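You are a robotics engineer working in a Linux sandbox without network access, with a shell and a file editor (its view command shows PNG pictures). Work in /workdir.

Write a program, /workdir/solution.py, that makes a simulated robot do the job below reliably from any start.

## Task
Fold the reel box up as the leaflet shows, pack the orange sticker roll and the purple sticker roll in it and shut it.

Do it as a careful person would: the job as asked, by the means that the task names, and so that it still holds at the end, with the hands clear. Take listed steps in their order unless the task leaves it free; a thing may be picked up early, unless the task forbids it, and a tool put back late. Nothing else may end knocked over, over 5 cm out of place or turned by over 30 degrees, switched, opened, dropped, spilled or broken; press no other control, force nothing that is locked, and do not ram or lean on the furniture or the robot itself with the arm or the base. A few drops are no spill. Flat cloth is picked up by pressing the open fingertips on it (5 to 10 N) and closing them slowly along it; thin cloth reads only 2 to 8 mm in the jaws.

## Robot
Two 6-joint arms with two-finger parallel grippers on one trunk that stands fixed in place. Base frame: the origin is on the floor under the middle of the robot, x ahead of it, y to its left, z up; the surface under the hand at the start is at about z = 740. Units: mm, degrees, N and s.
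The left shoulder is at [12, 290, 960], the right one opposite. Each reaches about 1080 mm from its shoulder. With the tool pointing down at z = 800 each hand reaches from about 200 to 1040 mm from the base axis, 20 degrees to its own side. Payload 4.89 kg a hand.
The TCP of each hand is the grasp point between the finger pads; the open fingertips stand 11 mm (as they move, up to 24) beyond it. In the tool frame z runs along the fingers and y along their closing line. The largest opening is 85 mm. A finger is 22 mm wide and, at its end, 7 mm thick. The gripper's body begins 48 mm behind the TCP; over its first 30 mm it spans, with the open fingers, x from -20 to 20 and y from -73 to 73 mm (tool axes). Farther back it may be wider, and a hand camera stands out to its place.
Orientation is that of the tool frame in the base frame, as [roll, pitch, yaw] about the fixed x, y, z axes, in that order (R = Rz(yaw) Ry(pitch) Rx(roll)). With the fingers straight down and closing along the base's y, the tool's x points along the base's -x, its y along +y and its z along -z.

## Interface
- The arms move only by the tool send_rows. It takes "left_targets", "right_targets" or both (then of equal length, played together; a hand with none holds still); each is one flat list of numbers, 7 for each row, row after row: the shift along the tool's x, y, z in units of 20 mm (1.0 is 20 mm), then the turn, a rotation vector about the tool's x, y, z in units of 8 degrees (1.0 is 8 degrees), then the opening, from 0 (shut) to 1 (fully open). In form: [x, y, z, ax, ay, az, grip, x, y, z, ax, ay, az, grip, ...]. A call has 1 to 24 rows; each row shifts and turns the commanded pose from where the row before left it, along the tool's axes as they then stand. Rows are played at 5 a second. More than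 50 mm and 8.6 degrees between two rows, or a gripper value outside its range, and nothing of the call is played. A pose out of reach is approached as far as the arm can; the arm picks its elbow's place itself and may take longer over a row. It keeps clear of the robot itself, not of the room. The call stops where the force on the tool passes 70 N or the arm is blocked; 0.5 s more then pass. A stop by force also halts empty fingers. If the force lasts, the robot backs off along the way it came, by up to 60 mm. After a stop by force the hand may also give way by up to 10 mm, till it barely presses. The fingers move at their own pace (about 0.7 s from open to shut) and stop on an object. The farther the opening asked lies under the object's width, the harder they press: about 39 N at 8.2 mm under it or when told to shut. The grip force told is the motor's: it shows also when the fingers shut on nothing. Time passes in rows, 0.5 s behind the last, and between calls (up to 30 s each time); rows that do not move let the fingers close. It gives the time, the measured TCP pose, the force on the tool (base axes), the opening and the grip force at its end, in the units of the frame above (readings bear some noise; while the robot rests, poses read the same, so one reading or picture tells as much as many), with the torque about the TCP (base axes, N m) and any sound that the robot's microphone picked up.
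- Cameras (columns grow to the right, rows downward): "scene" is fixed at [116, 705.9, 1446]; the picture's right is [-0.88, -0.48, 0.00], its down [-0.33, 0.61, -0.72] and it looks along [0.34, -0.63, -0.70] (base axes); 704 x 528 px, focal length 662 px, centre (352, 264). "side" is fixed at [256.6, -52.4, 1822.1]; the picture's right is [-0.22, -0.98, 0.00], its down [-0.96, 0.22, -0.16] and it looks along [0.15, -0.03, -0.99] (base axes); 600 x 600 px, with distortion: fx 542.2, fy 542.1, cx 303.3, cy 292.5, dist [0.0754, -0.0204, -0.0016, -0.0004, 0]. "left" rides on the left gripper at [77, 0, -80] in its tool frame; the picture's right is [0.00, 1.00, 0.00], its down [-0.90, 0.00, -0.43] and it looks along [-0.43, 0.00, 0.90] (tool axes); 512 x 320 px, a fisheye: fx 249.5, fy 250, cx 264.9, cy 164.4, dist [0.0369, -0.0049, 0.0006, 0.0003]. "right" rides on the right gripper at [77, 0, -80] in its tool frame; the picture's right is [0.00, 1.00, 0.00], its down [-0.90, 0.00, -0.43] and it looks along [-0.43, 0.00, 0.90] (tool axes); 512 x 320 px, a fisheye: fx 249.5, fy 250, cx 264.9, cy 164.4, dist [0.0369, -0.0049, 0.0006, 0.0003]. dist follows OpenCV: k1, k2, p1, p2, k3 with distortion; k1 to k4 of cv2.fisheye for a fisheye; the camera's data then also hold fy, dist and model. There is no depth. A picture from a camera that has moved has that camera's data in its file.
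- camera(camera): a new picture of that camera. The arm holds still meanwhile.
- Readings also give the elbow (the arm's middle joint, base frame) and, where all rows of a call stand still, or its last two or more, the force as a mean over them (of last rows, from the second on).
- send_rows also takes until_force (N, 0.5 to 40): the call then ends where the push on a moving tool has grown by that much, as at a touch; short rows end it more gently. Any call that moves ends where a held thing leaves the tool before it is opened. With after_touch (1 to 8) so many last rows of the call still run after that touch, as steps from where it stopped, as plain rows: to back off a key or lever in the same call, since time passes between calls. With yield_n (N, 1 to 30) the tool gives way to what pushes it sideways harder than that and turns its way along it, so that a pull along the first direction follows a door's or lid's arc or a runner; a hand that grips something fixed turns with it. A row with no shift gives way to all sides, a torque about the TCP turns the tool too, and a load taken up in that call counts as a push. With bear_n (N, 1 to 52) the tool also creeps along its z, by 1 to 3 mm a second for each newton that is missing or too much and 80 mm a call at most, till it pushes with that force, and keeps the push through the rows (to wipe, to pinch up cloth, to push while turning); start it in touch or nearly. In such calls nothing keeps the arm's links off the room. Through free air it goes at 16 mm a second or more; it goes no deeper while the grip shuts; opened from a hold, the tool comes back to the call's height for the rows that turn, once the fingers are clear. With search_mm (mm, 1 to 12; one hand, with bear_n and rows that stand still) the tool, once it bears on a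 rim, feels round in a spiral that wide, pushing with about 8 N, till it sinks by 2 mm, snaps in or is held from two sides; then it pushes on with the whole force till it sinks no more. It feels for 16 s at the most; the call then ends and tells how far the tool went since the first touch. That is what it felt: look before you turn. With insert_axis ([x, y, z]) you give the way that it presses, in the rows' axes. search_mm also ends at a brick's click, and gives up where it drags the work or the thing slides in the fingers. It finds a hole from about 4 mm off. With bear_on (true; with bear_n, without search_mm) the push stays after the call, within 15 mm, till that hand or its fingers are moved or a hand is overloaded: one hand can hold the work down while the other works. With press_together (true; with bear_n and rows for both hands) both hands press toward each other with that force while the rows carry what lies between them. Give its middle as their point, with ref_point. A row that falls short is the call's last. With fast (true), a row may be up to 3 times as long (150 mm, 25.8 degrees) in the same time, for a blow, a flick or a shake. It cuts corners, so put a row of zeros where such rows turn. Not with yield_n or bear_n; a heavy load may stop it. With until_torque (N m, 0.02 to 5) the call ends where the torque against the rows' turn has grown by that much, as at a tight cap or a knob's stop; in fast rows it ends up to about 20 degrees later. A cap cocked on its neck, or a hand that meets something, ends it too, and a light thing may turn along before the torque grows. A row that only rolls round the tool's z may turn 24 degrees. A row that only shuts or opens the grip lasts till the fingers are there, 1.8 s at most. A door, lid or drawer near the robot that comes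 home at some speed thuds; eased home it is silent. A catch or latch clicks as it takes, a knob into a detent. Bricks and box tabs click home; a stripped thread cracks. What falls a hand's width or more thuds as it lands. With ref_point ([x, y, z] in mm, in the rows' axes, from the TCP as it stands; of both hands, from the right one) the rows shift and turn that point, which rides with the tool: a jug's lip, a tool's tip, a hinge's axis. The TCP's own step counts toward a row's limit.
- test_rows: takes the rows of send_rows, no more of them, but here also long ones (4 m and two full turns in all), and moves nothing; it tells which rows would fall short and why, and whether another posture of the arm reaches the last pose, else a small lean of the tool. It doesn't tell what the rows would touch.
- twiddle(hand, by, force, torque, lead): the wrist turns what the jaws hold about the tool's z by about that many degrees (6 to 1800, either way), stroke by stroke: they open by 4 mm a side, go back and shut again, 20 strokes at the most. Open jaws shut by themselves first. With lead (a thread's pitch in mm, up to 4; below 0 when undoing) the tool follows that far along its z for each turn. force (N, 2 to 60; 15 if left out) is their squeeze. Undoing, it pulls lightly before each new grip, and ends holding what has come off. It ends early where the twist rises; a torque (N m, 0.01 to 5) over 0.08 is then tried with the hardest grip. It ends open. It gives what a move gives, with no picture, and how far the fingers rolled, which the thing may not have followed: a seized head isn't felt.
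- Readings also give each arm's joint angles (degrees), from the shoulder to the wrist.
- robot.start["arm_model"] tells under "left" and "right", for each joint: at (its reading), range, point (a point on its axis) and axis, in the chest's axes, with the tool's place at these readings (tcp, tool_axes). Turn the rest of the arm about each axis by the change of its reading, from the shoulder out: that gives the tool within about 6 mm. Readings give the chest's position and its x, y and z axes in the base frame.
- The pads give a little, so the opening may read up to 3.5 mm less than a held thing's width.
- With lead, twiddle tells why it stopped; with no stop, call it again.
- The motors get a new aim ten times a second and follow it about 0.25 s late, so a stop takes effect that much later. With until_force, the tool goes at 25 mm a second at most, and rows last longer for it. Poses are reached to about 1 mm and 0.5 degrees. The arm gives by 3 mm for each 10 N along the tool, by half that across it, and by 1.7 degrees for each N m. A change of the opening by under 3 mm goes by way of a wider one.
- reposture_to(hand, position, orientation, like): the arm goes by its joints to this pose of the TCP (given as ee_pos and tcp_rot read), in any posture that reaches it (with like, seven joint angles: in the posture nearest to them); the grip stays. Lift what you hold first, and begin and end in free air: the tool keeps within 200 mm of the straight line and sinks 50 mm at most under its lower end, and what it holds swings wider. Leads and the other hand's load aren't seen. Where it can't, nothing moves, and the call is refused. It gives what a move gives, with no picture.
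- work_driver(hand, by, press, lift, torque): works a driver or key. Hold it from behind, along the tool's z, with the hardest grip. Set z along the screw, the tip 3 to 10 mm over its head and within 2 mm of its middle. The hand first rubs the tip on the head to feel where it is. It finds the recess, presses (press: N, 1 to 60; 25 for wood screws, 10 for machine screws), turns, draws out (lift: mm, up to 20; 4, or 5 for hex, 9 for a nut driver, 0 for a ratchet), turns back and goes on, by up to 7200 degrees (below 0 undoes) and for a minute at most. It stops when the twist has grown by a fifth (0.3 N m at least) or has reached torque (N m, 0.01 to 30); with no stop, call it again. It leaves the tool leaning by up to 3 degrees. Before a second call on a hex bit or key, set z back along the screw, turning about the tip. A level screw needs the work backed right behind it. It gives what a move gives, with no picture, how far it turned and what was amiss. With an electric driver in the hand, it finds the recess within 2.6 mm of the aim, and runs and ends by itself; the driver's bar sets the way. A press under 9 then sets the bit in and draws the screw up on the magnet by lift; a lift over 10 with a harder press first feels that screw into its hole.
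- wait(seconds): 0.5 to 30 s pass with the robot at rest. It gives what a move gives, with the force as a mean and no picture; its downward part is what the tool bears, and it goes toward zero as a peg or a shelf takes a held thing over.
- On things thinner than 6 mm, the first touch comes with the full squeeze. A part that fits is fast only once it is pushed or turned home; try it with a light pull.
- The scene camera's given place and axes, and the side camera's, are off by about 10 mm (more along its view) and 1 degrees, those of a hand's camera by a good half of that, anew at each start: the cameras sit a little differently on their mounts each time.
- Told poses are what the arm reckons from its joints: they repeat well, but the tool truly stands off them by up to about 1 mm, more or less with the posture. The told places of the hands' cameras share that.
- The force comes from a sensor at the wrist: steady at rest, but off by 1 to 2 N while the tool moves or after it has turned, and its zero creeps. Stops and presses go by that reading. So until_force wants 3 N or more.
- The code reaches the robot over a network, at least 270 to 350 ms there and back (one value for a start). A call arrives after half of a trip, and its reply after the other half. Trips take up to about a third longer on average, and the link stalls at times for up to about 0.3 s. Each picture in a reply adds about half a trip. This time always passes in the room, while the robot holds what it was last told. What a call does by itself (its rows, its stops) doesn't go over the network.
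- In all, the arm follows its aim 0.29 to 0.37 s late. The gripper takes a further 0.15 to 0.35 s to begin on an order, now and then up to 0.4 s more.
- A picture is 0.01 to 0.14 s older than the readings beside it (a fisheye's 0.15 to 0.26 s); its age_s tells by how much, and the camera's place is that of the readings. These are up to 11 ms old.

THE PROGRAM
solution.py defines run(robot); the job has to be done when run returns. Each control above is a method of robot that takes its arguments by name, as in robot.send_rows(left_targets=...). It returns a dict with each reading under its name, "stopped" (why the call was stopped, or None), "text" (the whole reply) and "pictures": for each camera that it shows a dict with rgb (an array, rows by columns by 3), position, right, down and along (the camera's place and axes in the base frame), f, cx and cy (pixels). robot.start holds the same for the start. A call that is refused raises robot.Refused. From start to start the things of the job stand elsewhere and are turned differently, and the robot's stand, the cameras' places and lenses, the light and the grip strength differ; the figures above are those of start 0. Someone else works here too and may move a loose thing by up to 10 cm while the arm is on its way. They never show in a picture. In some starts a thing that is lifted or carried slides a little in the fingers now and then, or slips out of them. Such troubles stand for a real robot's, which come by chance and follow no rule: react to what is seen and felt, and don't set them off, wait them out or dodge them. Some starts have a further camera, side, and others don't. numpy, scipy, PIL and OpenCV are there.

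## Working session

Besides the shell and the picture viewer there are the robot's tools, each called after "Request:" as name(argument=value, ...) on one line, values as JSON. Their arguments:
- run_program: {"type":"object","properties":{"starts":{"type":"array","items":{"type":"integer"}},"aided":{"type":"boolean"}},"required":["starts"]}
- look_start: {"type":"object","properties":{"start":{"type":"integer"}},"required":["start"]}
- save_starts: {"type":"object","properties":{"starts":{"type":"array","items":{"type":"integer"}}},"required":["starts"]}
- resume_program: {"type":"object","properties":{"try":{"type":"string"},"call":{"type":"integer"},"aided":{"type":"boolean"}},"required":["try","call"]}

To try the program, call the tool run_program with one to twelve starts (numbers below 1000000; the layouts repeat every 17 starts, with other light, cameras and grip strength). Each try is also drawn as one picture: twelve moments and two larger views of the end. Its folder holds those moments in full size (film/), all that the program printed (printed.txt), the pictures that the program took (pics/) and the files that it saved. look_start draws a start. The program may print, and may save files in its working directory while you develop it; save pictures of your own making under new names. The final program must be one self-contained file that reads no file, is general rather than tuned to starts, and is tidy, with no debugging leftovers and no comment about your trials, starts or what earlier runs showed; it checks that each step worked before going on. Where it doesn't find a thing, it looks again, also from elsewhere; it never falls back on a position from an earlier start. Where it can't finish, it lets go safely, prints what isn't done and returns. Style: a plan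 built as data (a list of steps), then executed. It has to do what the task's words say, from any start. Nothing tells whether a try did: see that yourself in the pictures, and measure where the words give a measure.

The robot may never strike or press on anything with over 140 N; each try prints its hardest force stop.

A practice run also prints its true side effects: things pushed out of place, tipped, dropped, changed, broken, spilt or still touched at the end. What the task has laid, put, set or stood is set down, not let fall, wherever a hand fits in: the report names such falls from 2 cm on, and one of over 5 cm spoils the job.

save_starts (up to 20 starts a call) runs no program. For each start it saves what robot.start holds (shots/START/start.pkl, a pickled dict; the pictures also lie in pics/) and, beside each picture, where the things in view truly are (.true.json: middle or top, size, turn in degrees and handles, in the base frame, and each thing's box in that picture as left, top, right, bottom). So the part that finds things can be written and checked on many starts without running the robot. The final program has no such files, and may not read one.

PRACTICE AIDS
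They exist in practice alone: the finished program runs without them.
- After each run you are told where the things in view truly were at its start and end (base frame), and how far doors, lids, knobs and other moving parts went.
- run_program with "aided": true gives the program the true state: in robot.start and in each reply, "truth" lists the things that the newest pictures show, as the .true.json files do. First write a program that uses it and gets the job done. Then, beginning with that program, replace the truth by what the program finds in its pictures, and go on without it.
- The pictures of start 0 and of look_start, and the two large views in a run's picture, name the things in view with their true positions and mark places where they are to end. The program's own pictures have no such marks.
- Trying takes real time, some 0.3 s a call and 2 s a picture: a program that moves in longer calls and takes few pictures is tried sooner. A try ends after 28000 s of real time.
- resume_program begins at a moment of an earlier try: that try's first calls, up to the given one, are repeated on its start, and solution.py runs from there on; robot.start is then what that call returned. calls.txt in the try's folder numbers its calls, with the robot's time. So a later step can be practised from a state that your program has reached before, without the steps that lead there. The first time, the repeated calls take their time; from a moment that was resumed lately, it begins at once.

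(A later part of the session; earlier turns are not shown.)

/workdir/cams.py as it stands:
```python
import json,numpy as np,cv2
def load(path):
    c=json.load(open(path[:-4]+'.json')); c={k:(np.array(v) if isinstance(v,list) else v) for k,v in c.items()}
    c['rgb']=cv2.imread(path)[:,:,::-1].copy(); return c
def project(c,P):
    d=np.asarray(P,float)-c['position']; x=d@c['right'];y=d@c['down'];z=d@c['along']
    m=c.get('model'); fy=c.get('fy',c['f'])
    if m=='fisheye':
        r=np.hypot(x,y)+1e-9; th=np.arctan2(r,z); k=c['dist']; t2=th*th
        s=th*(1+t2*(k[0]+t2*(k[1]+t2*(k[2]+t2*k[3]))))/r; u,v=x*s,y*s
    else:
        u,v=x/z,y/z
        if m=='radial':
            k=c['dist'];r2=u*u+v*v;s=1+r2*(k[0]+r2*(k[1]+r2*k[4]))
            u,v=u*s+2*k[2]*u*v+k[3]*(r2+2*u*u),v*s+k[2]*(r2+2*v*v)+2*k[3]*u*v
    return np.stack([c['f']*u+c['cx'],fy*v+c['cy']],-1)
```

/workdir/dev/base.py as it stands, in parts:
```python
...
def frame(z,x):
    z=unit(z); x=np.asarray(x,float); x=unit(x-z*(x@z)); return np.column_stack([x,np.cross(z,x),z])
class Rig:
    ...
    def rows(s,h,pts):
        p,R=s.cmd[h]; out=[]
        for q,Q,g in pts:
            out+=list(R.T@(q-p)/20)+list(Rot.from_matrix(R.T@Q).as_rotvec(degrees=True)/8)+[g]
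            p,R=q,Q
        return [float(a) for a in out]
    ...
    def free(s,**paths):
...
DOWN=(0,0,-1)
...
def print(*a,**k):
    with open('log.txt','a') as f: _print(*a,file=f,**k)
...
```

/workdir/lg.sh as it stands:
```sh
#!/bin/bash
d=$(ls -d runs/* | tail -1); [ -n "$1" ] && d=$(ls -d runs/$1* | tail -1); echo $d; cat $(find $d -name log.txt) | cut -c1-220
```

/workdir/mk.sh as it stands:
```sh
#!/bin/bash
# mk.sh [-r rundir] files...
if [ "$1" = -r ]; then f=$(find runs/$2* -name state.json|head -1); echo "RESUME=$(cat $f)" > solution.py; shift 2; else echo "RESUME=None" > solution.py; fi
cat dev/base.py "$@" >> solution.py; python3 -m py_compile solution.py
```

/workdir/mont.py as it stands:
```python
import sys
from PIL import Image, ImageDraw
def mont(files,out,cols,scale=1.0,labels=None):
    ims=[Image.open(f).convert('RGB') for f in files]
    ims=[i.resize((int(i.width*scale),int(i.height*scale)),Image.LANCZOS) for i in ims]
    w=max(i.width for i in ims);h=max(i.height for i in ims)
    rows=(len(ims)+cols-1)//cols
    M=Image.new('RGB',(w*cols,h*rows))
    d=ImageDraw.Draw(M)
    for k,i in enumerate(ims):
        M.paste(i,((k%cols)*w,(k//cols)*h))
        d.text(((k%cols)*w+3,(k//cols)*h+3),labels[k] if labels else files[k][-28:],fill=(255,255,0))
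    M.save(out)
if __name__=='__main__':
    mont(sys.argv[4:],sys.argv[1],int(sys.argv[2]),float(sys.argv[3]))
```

View /workdir/runs/028_start7/film.png

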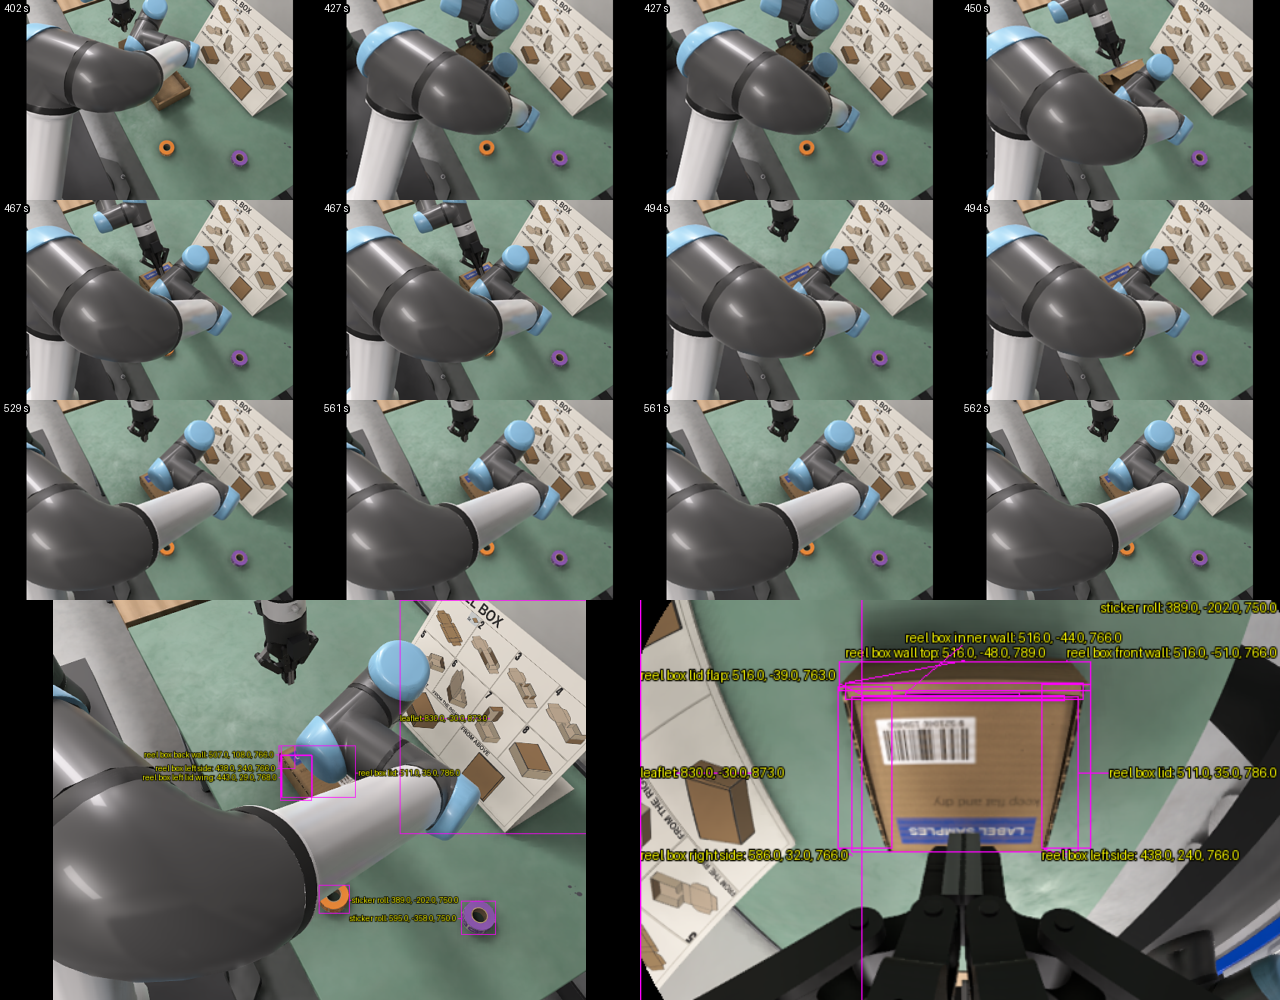

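```bash
cd /workdir && cat geo.py | head -60; python3 - <<'E'
import json,pickle,glob,numpy as np
for s in range(17):
    st=pickle.load(open(f'shots/{s}/start.pkl','rb'))
    T={}
    for f in glob.glob(f'shots/{s}/pics/*.true.json'):
        for a in json.load(open(f))['things']:
            T[(a['name'],tuple(a.get('centre',a.get('top'))))]=a
    o=[]
    for (n,c),a in T.items():
        if n in('reel box','leaflet','sticker roll'): o.append(f"{n[:4]} {[int(v) for v in c]} {a['yaw']:.0f}"+(f" {[int(v) for v in a['size']]}" if n!='sticker roll' or 1 else ''))
        elif not n.startswith('reel'): o.append('OTHER '+n)
    print(s,list(st['pictures']),np.round(st['chest position'],0) if 'chest position' in st else '',np.round(st['left_ee_pos']),np.round(st['right_ee_pos']),'\n    ',' | '.join(sorted(o)))
print(st.keys()); print(st['arm_model'])
E
```

```text
import json,glob,numpy as np
from collections import defaultdict
np.set_printoptions(precision=2,suppress=True)
D=[]
for i in range(17):
    T={}
    for f in glob.glob(f'shots/{i}/pics/*.true.json'):
        for t in json.load(open(f))['things']:
            if t['name'].startswith('reel'):
                n=t['name'][9:] or 'base'
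                for k in ('centre','pivot'):
                    if k in t: T[n,k]=np.array(t[k][:2])
                if n=='base': yaw=t['yaw']
    D.append([T,np.radians(yaw),T['base','centre'].copy()])
for it in range(10):
    M=defaultdict(list)
    for T,a,c in D:
        R=np.array([[np.cos(a),-np.sin(a)],[np.sin(a),np.cos(a)]])
        for k,v in T.items(): M[k].append(R.T@(v-c))
    M={k:np.mean(v,0) for k,v in M.items()}
    o=M['base','centre']; M={k:v-o for k,v in M.items()}
    for d in D:
        T=d[0]; A=np.array([M[k] for k in T]);Bv=np.array(list(T.values()))
        a0=A-A.mean(0);b0=Bv-Bv.mean(0)
        a=np.arctan2((a0[:,0]*b0[:,1]-a0[:,1]*b0[:,0]).sum(),(a0*b0).sum())
        R=np.array([[np.cos(a),-np.sin(a)],[np.sin(a),np.cos(a)]])
        d[1]=a;d[2]=Bv.mean(0)-R@A.mean(0)
for k in sorted(M): print(k,M[k])
for i,d in enumerate(D): print(i,d[2],np.degrees(d[1]).round(2))
0 ['scene', 'right', 'left', 'side'] [  0.  -0. 960.] [552.  97. 997.] [ 529. -373. 1079.] 
     leaf [707, 197, 873] -108 [420, 193, 265] | reel [329, 63, 741] -17 [148, 158, 3] | stic [436, -152, 750] -94 [54, 51, 20] | stic [472, -287, 750] -150 [54, 51, 20]
1 ['scene', 'right', 'left', 'side'] [  0.   0. 960.] [601. 280. 993.] [ 629. -242. 1007.] 
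     leaf [753, 296, 873] -93 [420, 193, 265] | reel [403, 109, 741] 8 [148, 158, 3] | stic [421, -157, 750] -146 [54, 51, 20] | stic [658, -12, 750] -95 [54, 51, 20]
2 ['scene', 'right', 'left', 'side'] [  0.  -0. 960.] [647. 234. 978.] [ 591. -305. 1014.] 
     reel [645, 143, 741] 30 [148, 158, 3] | stic [795, -82, 750] -159 [54, 51, 20] | stic [866, -169, 750] 114 [54, 51, 20]
3 ['scene', 'right', 'left', 'side'] [ -0.  -0. 960.] [ 573.  413. 1013.] [ 550. -109.  980.] 
     reel [506, 256, 741] 5 [148, 158, 3] | stic [448, 1, 750] 171 [54, 51, 20] | stic [474, -110, 750] 41 [54, 51, 20]
4 ['scene', 'right', 'left', 'side'] [  0.   0. 960.] [612. 318. 974.] [ 659. -208. 1030.] 
     reel [730, 169, 741] -62 [148, 158, 3] | stic [498, -54, 750] 141 [54, 51, 20] | stic [636, -109, 750] 105 [54, 51, 20]
5 ['scene', 'right', 'left', 'side'] [  0.  -0. 960.] [ 554.  378. 1055.] [ 544. -136. 1053.] 
     reel [696, 158, 741] -41 [148, 158, 3] | stic [451, 8, 750] 138 [54, 51, 20] | stic [745, -85, 750] -108 [54, 51, 20]
6 ['scene', 'right', 'left', 'side'] [ -0.  -0. 960.] [674. 330. 977.] [ 669. -279.  976.] 
     reel [727, 91, 741] -169 [148, 158, 3] | stic [533, 25, 750] 76 [54, 51, 20] | stic [595, -106, 750] 57 [54, 51, 20]
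7 ['scene', 'right', 'left', 'side'] [  0.  -0. 960.] [ 552.  100. 1032.] [ 539. -411.  994.] 
     leaf [830, -30, 873] -86 [420, 193, 265] | reel [437, 64, 741] 9 [148, 158, 3] | stic [389, -202, 750] 72 [54, 51, 20] | stic [595, -358, 750] 42 [54, 51, 20]
8 ['scene', 'right', 'left', 'side'] [  0.   0. 960.] [491. 402. 977.] [ 560.  -35. 1066.] 
     reel [511, 233, 741] -12 [148, 158, 3] | stic [359, 5, 750] -58 [54, 51, 20] | stic [681, -52, 750] -68 [54, 51, 20]
9 ['scene', 'right', 'left', 'side'] [ -0.   0. 960.] [631. 330. 988.] [ 622. -188.  993.] 
     leaf [787, 222, 873] -85 [420, 193, 265] | reel [406, 164, 741] 23 [148, 158, 3] | stic [410, -84, 750] 114 [54, 51, 20] | stic [499, -171, 750] 121 [54, 51, 20]
10 ['scene', 'right', 'left', 'side'] [  0.   0. 960.] [ 546.  252. 1054.] [ 541. -147. 1080.] 
     leaf [744, 280, 873] -94 [420, 193, 265] | reel [392, 135, 741] 26 [148, 158, 3] | stic [417, -123, 750] 170 [54, 51, 20] | stic [547, -74, 750] 77 [54, 51, 20]
11 ['scene', 'right', 'left', 'side'] [ -0.   0. 960.] [ 667.  366. 1008.] [ 627. -245. 1031.] 
     leaf [705, 260, 873] -100 [420, 193, 265] | reel [397, 118, 741] -9 [148, 158, 3] | stic [419, -134, 750] 21 [54, 51, 20] | stic [613, -18, 750] 22 [54, 51, 20]
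12 ['scene', 'right', 'left', 'side'] [ -0.   0. 960.] [ 666.  370. 1077.] [ 523. -205. 1021.] 
     leaf [713, 0, 873] -88 [420, 193, 265] | reel [433, 136, 741] -18 [148, 158, 3] | stic [263, -63, 750] -144 [54, 51, 20] | stic [387, -102, 750] 81 [54, 51, 20]
13 ['scene', 'right', 'left', 'side'] [ -0.  -0. 960.] [ 642.  410. 1065.] [ 657. -244.  996.] 
     leaf [756, 256, 873] -87 [420, 193, 265] | reel [349, 150, 741] -12 [148, 158, 3] | stic [357, -207, 750] 62 [54, 51, 20] | stic [677, -59, 750] -40 [54, 51, 20]
14 ['scene', 'right', 'left', 'side'] [  0.   0. 960.] [ 669.  341. 1060.] [ 547. -122. 1012.] 
     leaf [711, 226, 873] -93 [420, 193, 265] | reel [408, 242, 741] -14 [148, 158, 3] | stic [250, -195, 750] -154 [54, 51, 20] | stic [480, -150, 750] -60 [54, 51, 20]
15 ['scene', 'right', 'left', 'side'] [  0.   0. 960.] [ 602.  264. 1003.] [ 530. -184.  994.] 
     leaf [770, -36, 873] -87 [420, 193, 265] | reel [427, 147, 741] -8 [148, 158, 3] | stic [384, -98, 750] -111 [54, 51, 20] | stic [555, -262, 750] 59 [54, 51, 20]
16 ['scene', 'right', 'left', 'side'] [ -0.  -0. 960.] [ 523.  343. 1072.] [ 628. -247. 1073.] 
     leaf [696, 169, 873] -105 [420, 193, 265] | reel [402, 170, 741] -25 [148, 158, 3] | stic [304, -164, 750] 114 [54, 51, 20] | stic [474, -121, 750] -122 [54, 51, 20]
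dict_keys(['stopped', 'text', 't', 'left_ee_pos', 'left_tcp_rot', 'left_force', 'left_moment', 'left_grip_width', 'left_grasp_force', 'left_joint angles', 'left_elbow', 'right_ee_pos', 'right_tcp_rot', 'right_force', 'right_moment', 'right_grip_width', 'right_grasp_force', 'right_joint angles', 'right_elbow', 'chest position', 'chest axes', 'pictures', 'arm_model'])
{'left': {'at': [-7.19, -4.87, 0.0, 105.13, 100.29, 89.94, -7.14], 'range': [[-170.0, 170.0], [-95.0, 112.0], [0.0, 0.0], [2.0, 164.0], [-66.0, 273.0], [-170.0, 170.0], [-175.0, 175.0]], 'point': [[60.0, 420.0, 0.0], [77.3, 283.1, 0.0], [77.3, 283.1, 0.0], [25.1, 408.5, 423.5], [407.8, 456.8, 353.6], [423.7, 330.8, 353.6], [523.0, 343.3, 253.7]], 'axis': [[0.0, 0.0, -1.0], [-0.1252, 0.9921, 0.0], [0.0, 0.0, 0.0], [-0.1252, 0.9921, 0.0], [0.1252, -0.9921, 0.0], [0.9921, 0.1252, 0.0004], [-0.0006, 0.001, 1.0]], 'slides': [False, False, False, False, False, False, False], 'tcp': [523.1, 343.1, 111.6], 'tool_axes': [[-1.0, -0.0009, -0.0006], [-0.0009, 1.0, -0.001], [0.0006, -0.001, -1.0]]}, 'right': {'at': [3.85, 12.3, 0.0, 86.55, 98.98, 89.96, 3.84], 'range': [[-170.0, 170.0], [-95.0, 112.0], [0.0, 0.0], [2.0, 164.0], [-66.0, 273.0], [-170.0, 170.0], [-175.0, 175.0]], 'point': [[60.0, -420.0, 0.0], [50.7, -282.3, 0.0], [50.7, -282.3, 0.0], [149.9, -406.9, 415.2], [536.3, -380.9, 354.9], [527.8, -254.2, 354.9], [627.8, -247.4, 255.1]], 'axis': [[0.0, 0.0, 1.0], [-0.0672, 0.9977, 0.0], [0.0, 0.0, 0.0], [-0.0672, 0.9977, 0.0], [0.0672, -0.9977, 0.0], [-0.9977, -0.0672, -0.0022], [0.0022, 0.0009, -1.0]], 'slides': [False, False, False, False, False, False, False], 'tcp': [628.1, -247.3, 113.1], 'tool_axes': [[-1.0, -0.0002, -0.0022], [-0.0003, 1.0, 0.0009], [0.0022, 0.0009, -1.0]]}}
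```

```bash
cd /workdir && python3 mont.py /tmp/m.png 4 0.62 $(for s in 2 3 4 5 6 8; do echo shots/$s/pics/000_scene.png shots/$s/pics/000_side.png; done)
```

```text
(no output)
```

View /tmp/m.png

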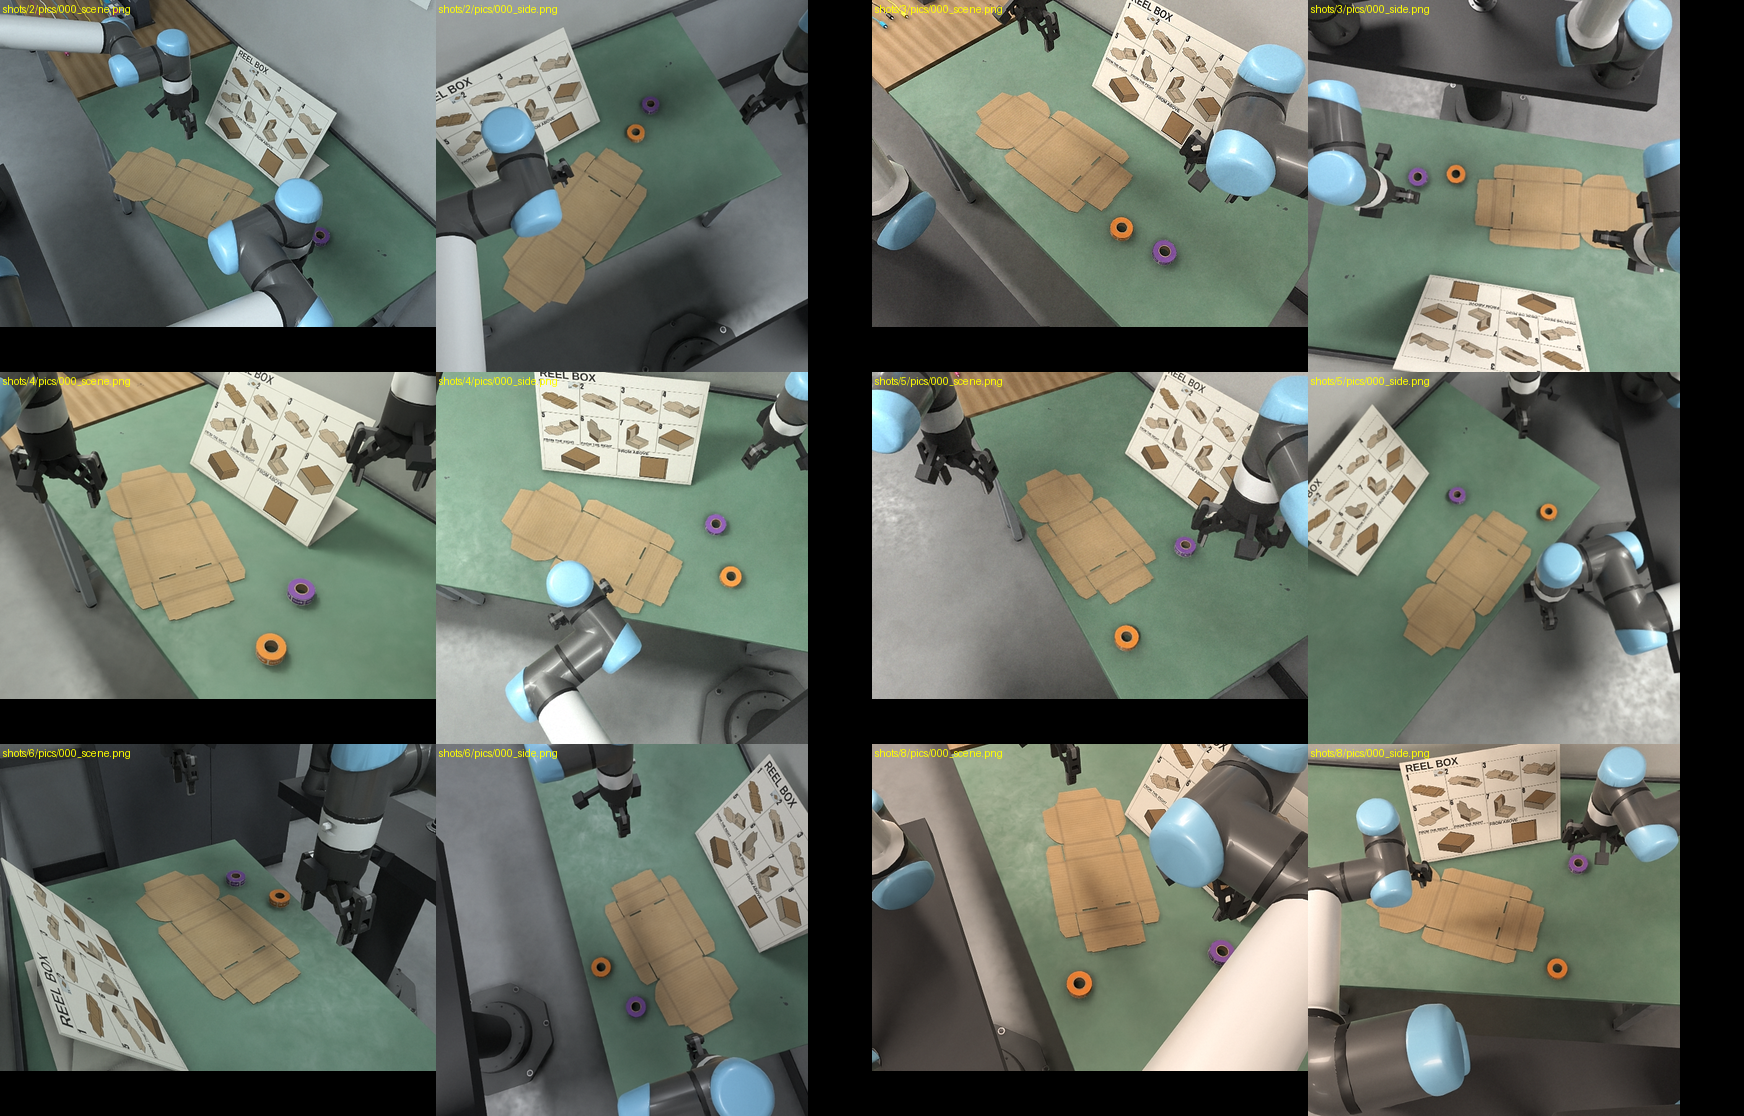

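```bash
cd /workdir && cat > /tmp/map.py <<'E'
import sys; sys.path.insert(0,'/workdir')
from cams import *
ims=[]
for s in range(17):
    X,Y=np.meshgrid(np.arange(1300,0,-4.),np.arange(800,-700,-4.),indexing='ij')
    P=np.stack([X,Y,np.full_like(X,741)],-1); out=np.zeros(X.shape+(3,),np.uint8); have=np.zeros(X.shape,int)
    for n in ('side','scene','left','right'):
        c=load(f'shots/{s}/pics/000_{n}.png'); uv=project(c,P).astype(np.float32); h,w=c['rgb'].shape[:2]
        ok=(uv[...,0]>0)&(uv[...,0]<w-1)&(uv[...,1]>0)&(uv[...,1]<h-1)&((P-c['position'])@c['along']>50)
        im=cv2.remap(c['rgb'],uv[...,0],uv[...,1],cv2.INTER_LINEAR); f=im.astype(int)
        good=((f[...,1]>f[...,0]+10)&(f[...,1]>f[...,2]))|(f[...,0]>f[...,2]+35)
        q=ok*(1+good); m=q>have; out[m]=im[m]; have[m]=q[m]
    out=out[:,:,::-1].copy()
    for x in range(0,1300,200):
        for y in range(-600,800,200): cv2.drawMarker(out,(int((800-y)/4),int((1300-x)/4)),(0,0,255) if y==0 else (255,255,255),0,5)
    cv2.putText(out,str(s),(5,20),0,.7,(0,255,255),2); ims.append(out)
while len(ims)%5: ims.append(ims[0]*0)
cv2.imwrite('/tmp/m.png',np.vstack([np.hstack(ims[i:i+5]) for i in range(0,len(ims),5)]))
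E
python3 /tmp/map.py
```

```text
(no output)
```

View /tmp/m.png

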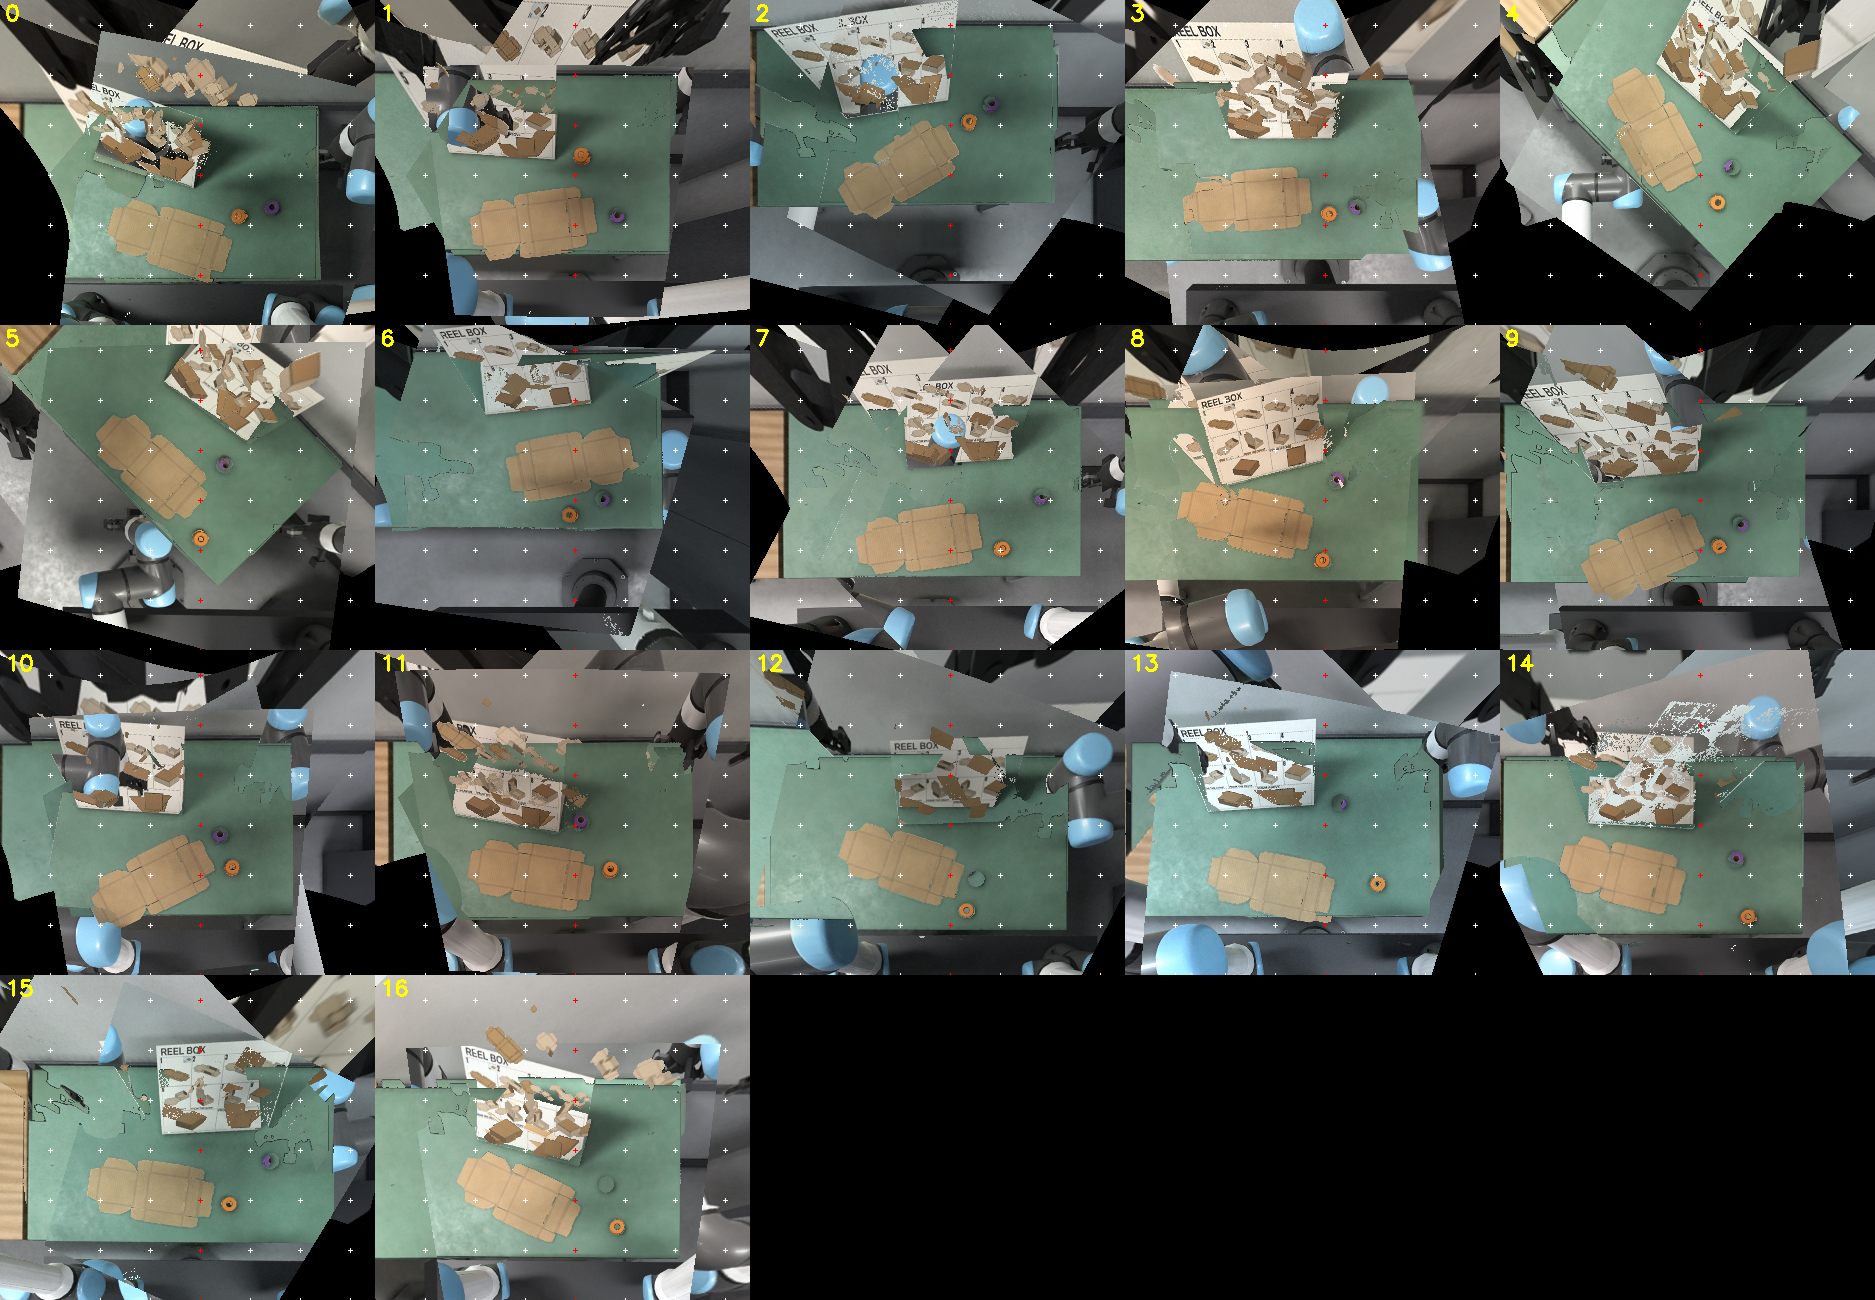

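```bash
cd /workdir && cat > dev/p1.py <<'E'
def run(robot):
    g=Rig(robot)
    g.free(left=[(np.array([450,300,1000.]),frame(DOWN,(-1,0,0)),0)],right=[(np.array([450,-500,1000.]),frame(DOWN,(-1,0,0)),0)])
    first=True
    for X in ((-1,0,0),(1,-.5,0),(0,1,0),(0,-1,0)):
      for y in (0,100,200,300,400,500):
        R=frame(DOWN,X)
        pts=[(np.array([450,y,900.]),R,0)]+[(np.array([x,y,764.]),R,0) for x in range(450,150,-15)]
        r=robot.test_rows(left_targets=g.rows('left',pts))
        if first: print({k:v for k,v in r.items() if k!='text'}); first=False
        print(X,y,r['text'][:400].replace('\n',' / '))
    for y in (0,300,600):
        R=frame(DOWN,(-1,0,0))
        pts=[(np.array([650,y,900.]),R,0)]+[(np.array([x,y,764.]),R,0) for x in range(700,1140,20)]
        r=robot.test_rows(left_targets=g.rows('left',pts))
        print('far',y,r['text'][:400].replace('\n',' / '))
E
./mk.sh dev/p1.py
```

```text
(no output)
```

Request:
run_program(starts=[7], aided=true)

```text
start 7: the program ran to its end; ended at 13 s after 28 calls; force stops 0; side effects: none; picture: runs/029_start7/film.png
truly, at the start (base frame, mm): reel box middle [437.0, 64.0, 741.0], turned 9.0 degrees; sticker roll middle [389.0, -202.0, 750.0], turned 72.0 degrees; reel box inside top [437.0, 65.0, 743.0], turned 9.0 degrees; sticker roll middle [595.0, -358.0, 750.0], turned 42.0 degrees; reel box right side middle [534.0, 79.0, 741.0], turned to -0.0 degrees (shut 90.0, open 0.0); reel box right back ear middle [519.0, 180.0, 741.0], turned to 0.0 degrees (shut 90.0, open 0.0); reel box right front ear middle [550.0, -25.0, 741.0], turned to -0.0 degrees (shut 90.0, open 0.0); reel box back wall middle [422.0, 166.0, 741.0], turned to -0.0 degrees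 (shut 90.0, open 0.0); reel box front wall middle [453.0, -39.0, 741.0], turned to -0.0 degrees (shut 90.0, open 0.0); reel box right lid wing middle [493.0, 279.0, 741.0], turned to 0.0 degrees (shut 90.0, open 0.0); reel box wall top middle [457.0, -66.0, 741.0], turned to -0.0 degrees (shut 90.0, open 0.0); reel box inner wall middle [461.0, -92.0, 741.0], turned to 0.0 degrees (shut 90.0, open 0.0); reel box left side middle [340.0, 49.0, 741.0], turned to -0.0 degrees (shut 90.0, open 0.0); reel box lid middle [407.0, 262.0, 741.0], turned to 0.0 degrees (shut 90.0, open 0.0); leaflet middle [830.0, -30.0, 873.0], turned -86.0 degrees; reel box left back ear middle [325.0, 150.0, 741.0], turned to 0.0 degrees (shut 90.0, open 0.0)
truly, at the end (base frame, mm): reel box middle [437.0, 64.0, 741.0], turned 9.0 degrees; sticker roll middle [389.0, -202.0, 750.0], turned 72.0 degrees; reel box inside top [437.0, 65.0, 743.0], turned 9.0 degrees; sticker roll middle [595.0, -358.0, 750.0], turned 42.0 degrees; reel box right lid wing middle [493.0, 279.0, 741.0], turned to 0.0 degrees (shut 90.0, open 0.0); reel box lid middle [407.0, 262.0, 741.0], turned to 0.0 degrees (shut 90.0, open 0.0); reel box lid flap middle [393.0, 355.0, 741.0], turned to 0.0 degrees (shut 90.0, open 0.0); reel box back wall middle [422.0, 166.0, 741.0], turned to -0.0 degrees (shut 90.0, open 0.0); reel box right back ear middle [519.0, 180.0, 741.0], turned to 0.0 degrees (shut 90.0, open 0.0); reel box left lid wing middle [319.0, 252.0, 741.0], turned to 0.0 degrees (shut 90.0, open 0.0); reel box left back ear middle [325.0, 150.0, 741.0], turned to 0.0 degrees (shut 90.0, open 0.0); reel box right side middle [534.0, 79.0, 741.0], turned to -0.0 degrees (shut 90.0, open 0.0); reel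 box left side middle [340.0, 49.0, 741.0], turned to -0.0 degrees (shut 90.0, open 0.0); reel box front wall middle [453.0, -39.0, 741.0], turned to -0.0 degrees (shut 90.0, open 0.0); reel box right front ear middle [550.0, -25.0, 741.0], turned to -0.0 degrees (shut 90.0, open 0.0); reel box wall top middle [457.0, -66.0, 741.0], turned to -0.0 degrees (shut 90.0, open 0.0)
truly, parts that move: reel box right side turns from 90 (shut) to 0 (open) degrees: -0 at the start, -0 to -0 on the way, -0 at the end; reel box right back ear turns from 90 (shut) to 0 (open) degrees: 0 at the start, 0 to 0 on the way, 0 at the end; reel box right front ear turns from 90 (shut) to 0 (open) degrees: -0 at the start, -0 to -0 on the way, -0 at the end; reel box back wall turns from 90 (shut) to 0 (open) degrees: -0 at the start, -0 to -0 on the way, -0 at the end; reel box front wall turns from 90 (shut) to 0 (open) degrees: -0 at the start, -0 to -0 on the way, -0 at the end; reel box right lid wing turns from 90 (shut) to 0 (open) degrees: 0 at the start, 0 to 0 on the way, 0 at the end; reel box wall top turns from 90 (shut) to 0 (open) degrees: -0 at the start, -0 to -0 on the way, -0 at the end; reel box inner wall turns from 90 (shut) to 0 (open) degrees: 0 at the start, 0 to 0 on the way, 0 at the end
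```

```bash
cd /workdir && cut -c1-330 $(ls -d runs/* | tail -1)/log.txt
```

```text
{'stopped': None, 'left hand would fall short': "row 21 (row 21: the arm would meet the robot's body; short by 13.0 mm and 0.0 degrees; no clear posture reaches the last pose from here)", 'truth': [{'name': 'reel box', 'centre': [437.0, 64.0, 741.0], 'size': [148.0, 158.0, 3.0], 'yaw': 9.0, 'tilt': 0, 'foot_top_z': [740.0, 743.0
(-1, 0, 0) 0 left hand would fall short: row 21 (row 21: the arm would meet the robot's body; short by 13.0 mm and 0.0 degrees; no clear posture reaches the last pose from here)
(-1, 0, 0) 100 left hand would fall short: row 21 (row 21: the arm would meet the robot's body; short by 13.0 mm and 0.0 degrees; no clear posture reaches the last pose from here)
(-1, 0, 0) 200 left hand would fall short: row 18, 19, 20, 21 (row 18: the arm would meet the robot's body; short by 14.0 mm and 0.0 degrees; no clear posture reaches the last pose from here)
(-1, 0, 0) 300 left hand would fall short: row 12, 13, 14, 15, 16, 17, 18, 19, 20, 21 (row 12: the arm would meet the robot's body; short by 7.0 mm and 0.0 degrees; no clear posture reaches the last pose from here)
(-1, 0, 0) 400 left hand would fall short: row 10, 11, 12, 13, 14, 15, 16, 17, 18, 19, 20, 21 (row 10: the arm would meet the robot's body; short by 4.0 mm and 0.0 degrees; no clear posture reaches the last pose from here)
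(-1, 0, 0) 500 left hand would fall short: row 11, 12, 13, 14, 15, 16, 17, 18, 19, 20, 21 (row 11: the arm would meet the robot's body; short by 8.0 mm and 0.0 degrees; no clear posture reaches the last pose from here)
(1, -0.5, 0) 0 left hand would fall short: row 1, 2, 3, 4, 5, 6, 7, 8, 9, 10, 11, 12, 13, 14, 15, 16, 17, 18, 19, 20, 21 (row 1: joint 6 at its end (1 is at the shoulder); short by 20.0 mm and 10.0 degrees; no clear posture reaches the last pose from here)
(1, -0.5, 0) 100 left hand would fall short: row 2, 3, 4, 5, 6, 7, 8, 9, 10, 11, 12, 13, 14, 15, 16, 17, 18, 19, 20, 21 (row 2: joint 6 at its end (1 is at the shoulder); short by 114.0 mm and 2.0 degrees; no clear posture reaches the last pose from here)
(1, -0.5, 0) 200 left hand would fall short: row 17, 18, 19, 20, 21 (row 17: joint 6 at its end (1 is at the shoulder); short by 9.0 mm and 1.0 degrees; no clear posture reaches the last pose from here)
(1, -0.5, 0) 300 left hand would fall short: row 12, 13, 14, 15, 16, 17, 18, 19, 20, 21 (row 12: the arm would meet the robot's body; short by 7.0 mm and 0.0 degrees; no clear posture reaches the last pose from here)
(1, -0.5, 0) 400 left hand would fall short: row 10, 11, 12, 13, 14, 15, 16, 17, 18, 19, 20, 21 (row 10: the arm would meet the robot's body; short by 4.0 mm and 0.0 degrees; no clear posture reaches the last pose from here)
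(1, -0.5, 0) 500 left hand would fall short: row 11, 12, 13, 14, 15, 16, 17, 18, 19, 20, 21 (row 11: the arm would meet the robot's body; short by 8.0 mm and 0.0 degrees; no clear posture reaches the last pose from here)
(0, 1, 0) 0 left hand would fall short: row 19, 20, 21 (row 19: the arm would meet the robot's body; short by 8.0 mm and 0.0 degrees; no clear posture reaches the last pose from here)
(0, 1, 0) 100 left hand would fall short: row 19, 20, 21 (row 19: the arm would meet the robot's body; short by 8.0 mm and 0.0 degrees; no clear posture reaches the last pose from here)
(0, 1, 0) 200 left hand would fall short: row 18, 19, 20, 21 (row 18: the arm would meet the robot's body; short by 14.0 mm and 0.0 degrees; no clear posture reaches the last pose from here)
(0, 1, 0) 300 left hand would fall short: row 12, 13, 14, 15, 16, 17, 18, 19, 20, 21 (row 12: the arm would meet the robot's body; short by 7.0 mm and 0.0 degrees; no clear posture reaches the last pose from here)
(0, 1, 0) 400 left hand would fall short: row 10, 11, 12, 13, 14, 15, 16, 17, 18, 19, 20, 21 (row 10: the arm would meet the robot's body; short by 4.0 mm and 0.0 degrees; no clear posture reaches the last pose from here)
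(0, 1, 0) 500 left hand would fall short: row 11, 12, 13, 14, 15, 16, 17, 18, 19, 20, 21 (row 11: the arm would meet the robot's body; short by 8.0 mm and 0.0 degrees; no clear posture reaches the last pose from here)
(0, -1, 0) 0 left hand would fall short: row 19, 20, 21 (row 19: the arm would meet the robot's body; short by 8.0 mm and 0.0 degrees; no clear posture reaches the last pose from here)
(0, -1, 0) 100 left hand would fall short: row 19, 20, 21 (row 19: the arm would meet the robot's body; short by 8.0 mm and 0.0 degrees; no clear posture reaches the last pose from here)
(0, -1, 0) 200 left hand would fall short: row 18, 19, 20, 21 (row 18: the arm would meet the robot's body; short by 14.0 mm and 0.0 degrees; no clear posture reaches the last pose from here)
(0, -1, 0) 300 left hand would fall short: row 12, 13, 14, 15, 16, 17, 18, 19, 20, 21 (row 12: the arm would meet the robot's body; short by 7.0 mm and 0.0 degrees; no clear posture reaches the last pose from here)
(0, -1, 0) 400 left hand would fall short: row 10, 11, 12, 13, 14, 15, 16, 17, 18, 19, 20, 21 (row 10: the arm would meet the robot's body; short by 4.0 mm and 0.0 degrees; no clear posture reaches the last pose from here)
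(0, -1, 0) 500 left hand would fall short: row 11, 12, 13, 14, 15, 16, 17, 18, 19, 20, 21 (row 11: the arm would meet the robot's body; short by 8.0 mm and 0.0 degrees; no clear posture reaches the last pose from here)
far 0 left hand would fall short: row 12, 13, 14, 15, 16, 17, 18, 19, 20, 21, 22, 23 (row 12: joint 3 at its end (1 is at the shoulder); short by 15.0 mm and 0.0 degrees; no clear posture reaches the last pose from here)
far 300 left hand would fall short: row 17, 18, 19, 20, 21, 22, 23 (row 17: joint 3 at its end (1 is at the shoulder); short by 22.0 mm and 0.0 degrees; no clear posture reaches the last pose from here)
far 600 left hand would fall short: row 16, 17, 18, 19, 20, 21, 22, 23 (row 16: joint 3 at its end (1 is at the shoulder); short by 11.0 mm and 0.0 degrees; no clear posture reaches the last pose from here)
```

```bash
cd /workdir && python3 - <<'E'
import pickle,numpy as np
from scipy.spatial.transform import Rotation as Rot
np.set_printoptions(precision=2,suppress=True,linewidth=200)
for s in range(17):
    st=pickle.load(open(f'shots/{s}/start.pkl','rb')); o=[]
    for h in ('left','right'):
        c=st['pictures'][h]; R=Rot.from_euler('xyz',st[h+'_tcp_rot'],degrees=True).as_matrix()
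        o+= [R.T@(np.array(c['position'])-st[h+'_ee_pos']),R.T@np.array(c['along']),round(c['f']),c['rgb'].shape[:2],c.get('model')]
    print(s,*o)
print({k:v for k,v in c.items() if k!='rgb'})
E
./lg.sh 012 | head -70; ls runs/012_start7/pics/*.png runs/016_start7/pics/*.png runs/027_start7/pics/*.png
```

```text
0 [ 76.4  -0.8 -81.2] [-0.43  0.    0.9 ] 250 (320, 512) fisheye [ 77.36   0.66 -80.24] [-0.43  0.    0.9 ] 250 (320, 512) fisheye
1 [ 76.5   0.2 -81. ] [-0.43 -0.    0.9 ] 250 (320, 512) fisheye [ 77.5  -0.1 -80.4] [-0.43 -0.    0.9 ] 250 (320, 512) fisheye
2 [ 77.4   0.1 -80.8] [-0.43  0.    0.9 ] 250 (320, 512) fisheye [ 76.2   0.1 -80.2] [-0.43 -0.    0.9 ] 250 (320, 512) fisheye
3 [ 75.7  -0.2 -78.9] [-0.43 -0.    0.9 ] 250 (320, 512) fisheye [ 77.1   0.6 -80. ] [-0.43 -0.    0.9 ] 250 (320, 512) fisheye
4 [ 76.9  -0.7 -81.1] [-0.43 -0.    0.9 ] 250 (320, 512) fisheye [ 77.2    0.77 -80.  ] [-0.43  0.    0.9 ] 250 (320, 512) fisheye
5 [ 76.6   0.7 -80.9] [-0.43 -0.    0.9 ] 250 (320, 512) fisheye [ 77.4   -0.54 -80.  ] [-0.43  0.    0.9 ] 250 (320, 512) fisheye
6 [ 76.1   0.5 -81.1] [-0.43 -0.    0.9 ] 250 (320, 512) fisheye [ 77.5  -0.1 -80.2] [-0.43 -0.    0.9 ] 250 (320, 512) fisheye
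7 [ 77.8   0.7 -80.5] [-0.43  0.    0.9 ] 250 (320, 512) fisheye [ 78.1  -0.7 -79.2] [-0.43  0.    0.9 ] 250 (320, 512) fisheye
8 [ 77.    0.9 -81.3] [-0.43 -0.    0.9 ] 250 (320, 512) fisheye [ 76.86  -0.6  -79.93] [-0.43 -0.    0.9 ] 250 (320, 512) fisheye
9 [ 76.46   0.2  -81.33] [-0.43 -0.    0.9 ] 250 (320, 512) fisheye [ 77.4  -0.  -80. ] [-0.43 -0.    0.9 ] 250 (320, 512) fisheye
10 [ 75.16   0.3  -78.03] [-0.43 -0.    0.9 ] 250 (320, 512) fisheye [ 77.1  -0.4 -80. ] [-0.43 -0.    0.9 ] 250 (320, 512) fisheye
11 [ 76.3   0.1 -80.8] [-0.43  0.    0.9 ] 250 (320, 512) fisheye [ 77.46   0.3  -80.14] [-0.43 -0.    0.9 ] 250 (320, 512) fisheye
12 [ 77.5   0.  -81.1] [-0.43 -0.    0.9 ] 250 (320, 512) fisheye [ 76.5   0.1 -80.2] [-0.43 -0.    0.9 ] 250 (320, 512) fisheye
13 [ 77.    0.1 -81.1] [-0.43  0.    0.9 ] 250 (320, 512) fisheye [ 76.5   0.2 -80.3] [-0.43  0.    0.9 ] 250 (320, 512) fisheye
14 [ 76.86  -0.3  -80.93] [-0.43  0.    0.9 ] 250 (320, 512) fisheye [ 77.    0.7 -80.1] [-0.43 -0.    0.9 ] 250 (320, 512) fisheye
15 [ 77.34   0.3  -81.17] [-0.43 -0.    0.9 ] 250 (320, 512) fisheye [ 76.6  -0.2 -80.2] [-0.43 -0.    0.9 ] 250 (320, 512) fisheye
16 [ 77.6   -0.11 -80.8 ] [-0.43 -0.    0.9 ] 250 (320, 512) fisheye [ 76.76   0.14 -79.93] [-0.43 -0.    0.9 ] 250 (320, 512) fisheye
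{'position': array([ 551.5, -247.1, 1152.9]), 'right': array([ 0.,  1., -0.]), 'down': array([ 0.9 , -0.  ,  0.43]), 'along': array([ 0.43, -0.  , -0.9 ]), 'f': 249.5, 'cx': 264.9, 'cy': 164.4, 'fy': 250.0, 'dist': array([ 0.04, -0.  ,  0.  ,  0.  ]), 'model': 'fisheye', 'age_s': 0.214}
runs/012_start7
runs/012_start7/pics/000_left.png
runs/012_start7/pics/000_right.png
runs/012_start7/pics/000_scene.png
runs/012_start7/pics/000_side.png
runs/012_start7/pics/002_right.png
runs/012_start7/pics/021_right.png
runs/012_start7/pics/041_right.png
runs/012_start7/pics/058_left.png
runs/012_start7/pics/080_scene.png
runs/012_start7/pics/083_right.png
runs/012_start7/pics/094_left.png
runs/012_start7/pics/098_right.png
runs/012_start7/pics/106_right.png
runs/012_start7/pics/107_left.png
runs/012_start7/pics/114_right.png
runs/012_start7/pics/115_left.png
runs/012_start7/pics/123_right.png
runs/016_start7/pics/136_right.png
runs/027_start7/pics/216_left.png
runs/027_start7/pics/217_scene.png
runs/027_start7/pics/231_right.png
runs/027_start7/pics/243_right.png
runs/027_start7/pics/251_right.png
runs/027_start7/pics/264_right.png
runs/027_start7/pics/267_right.png
```

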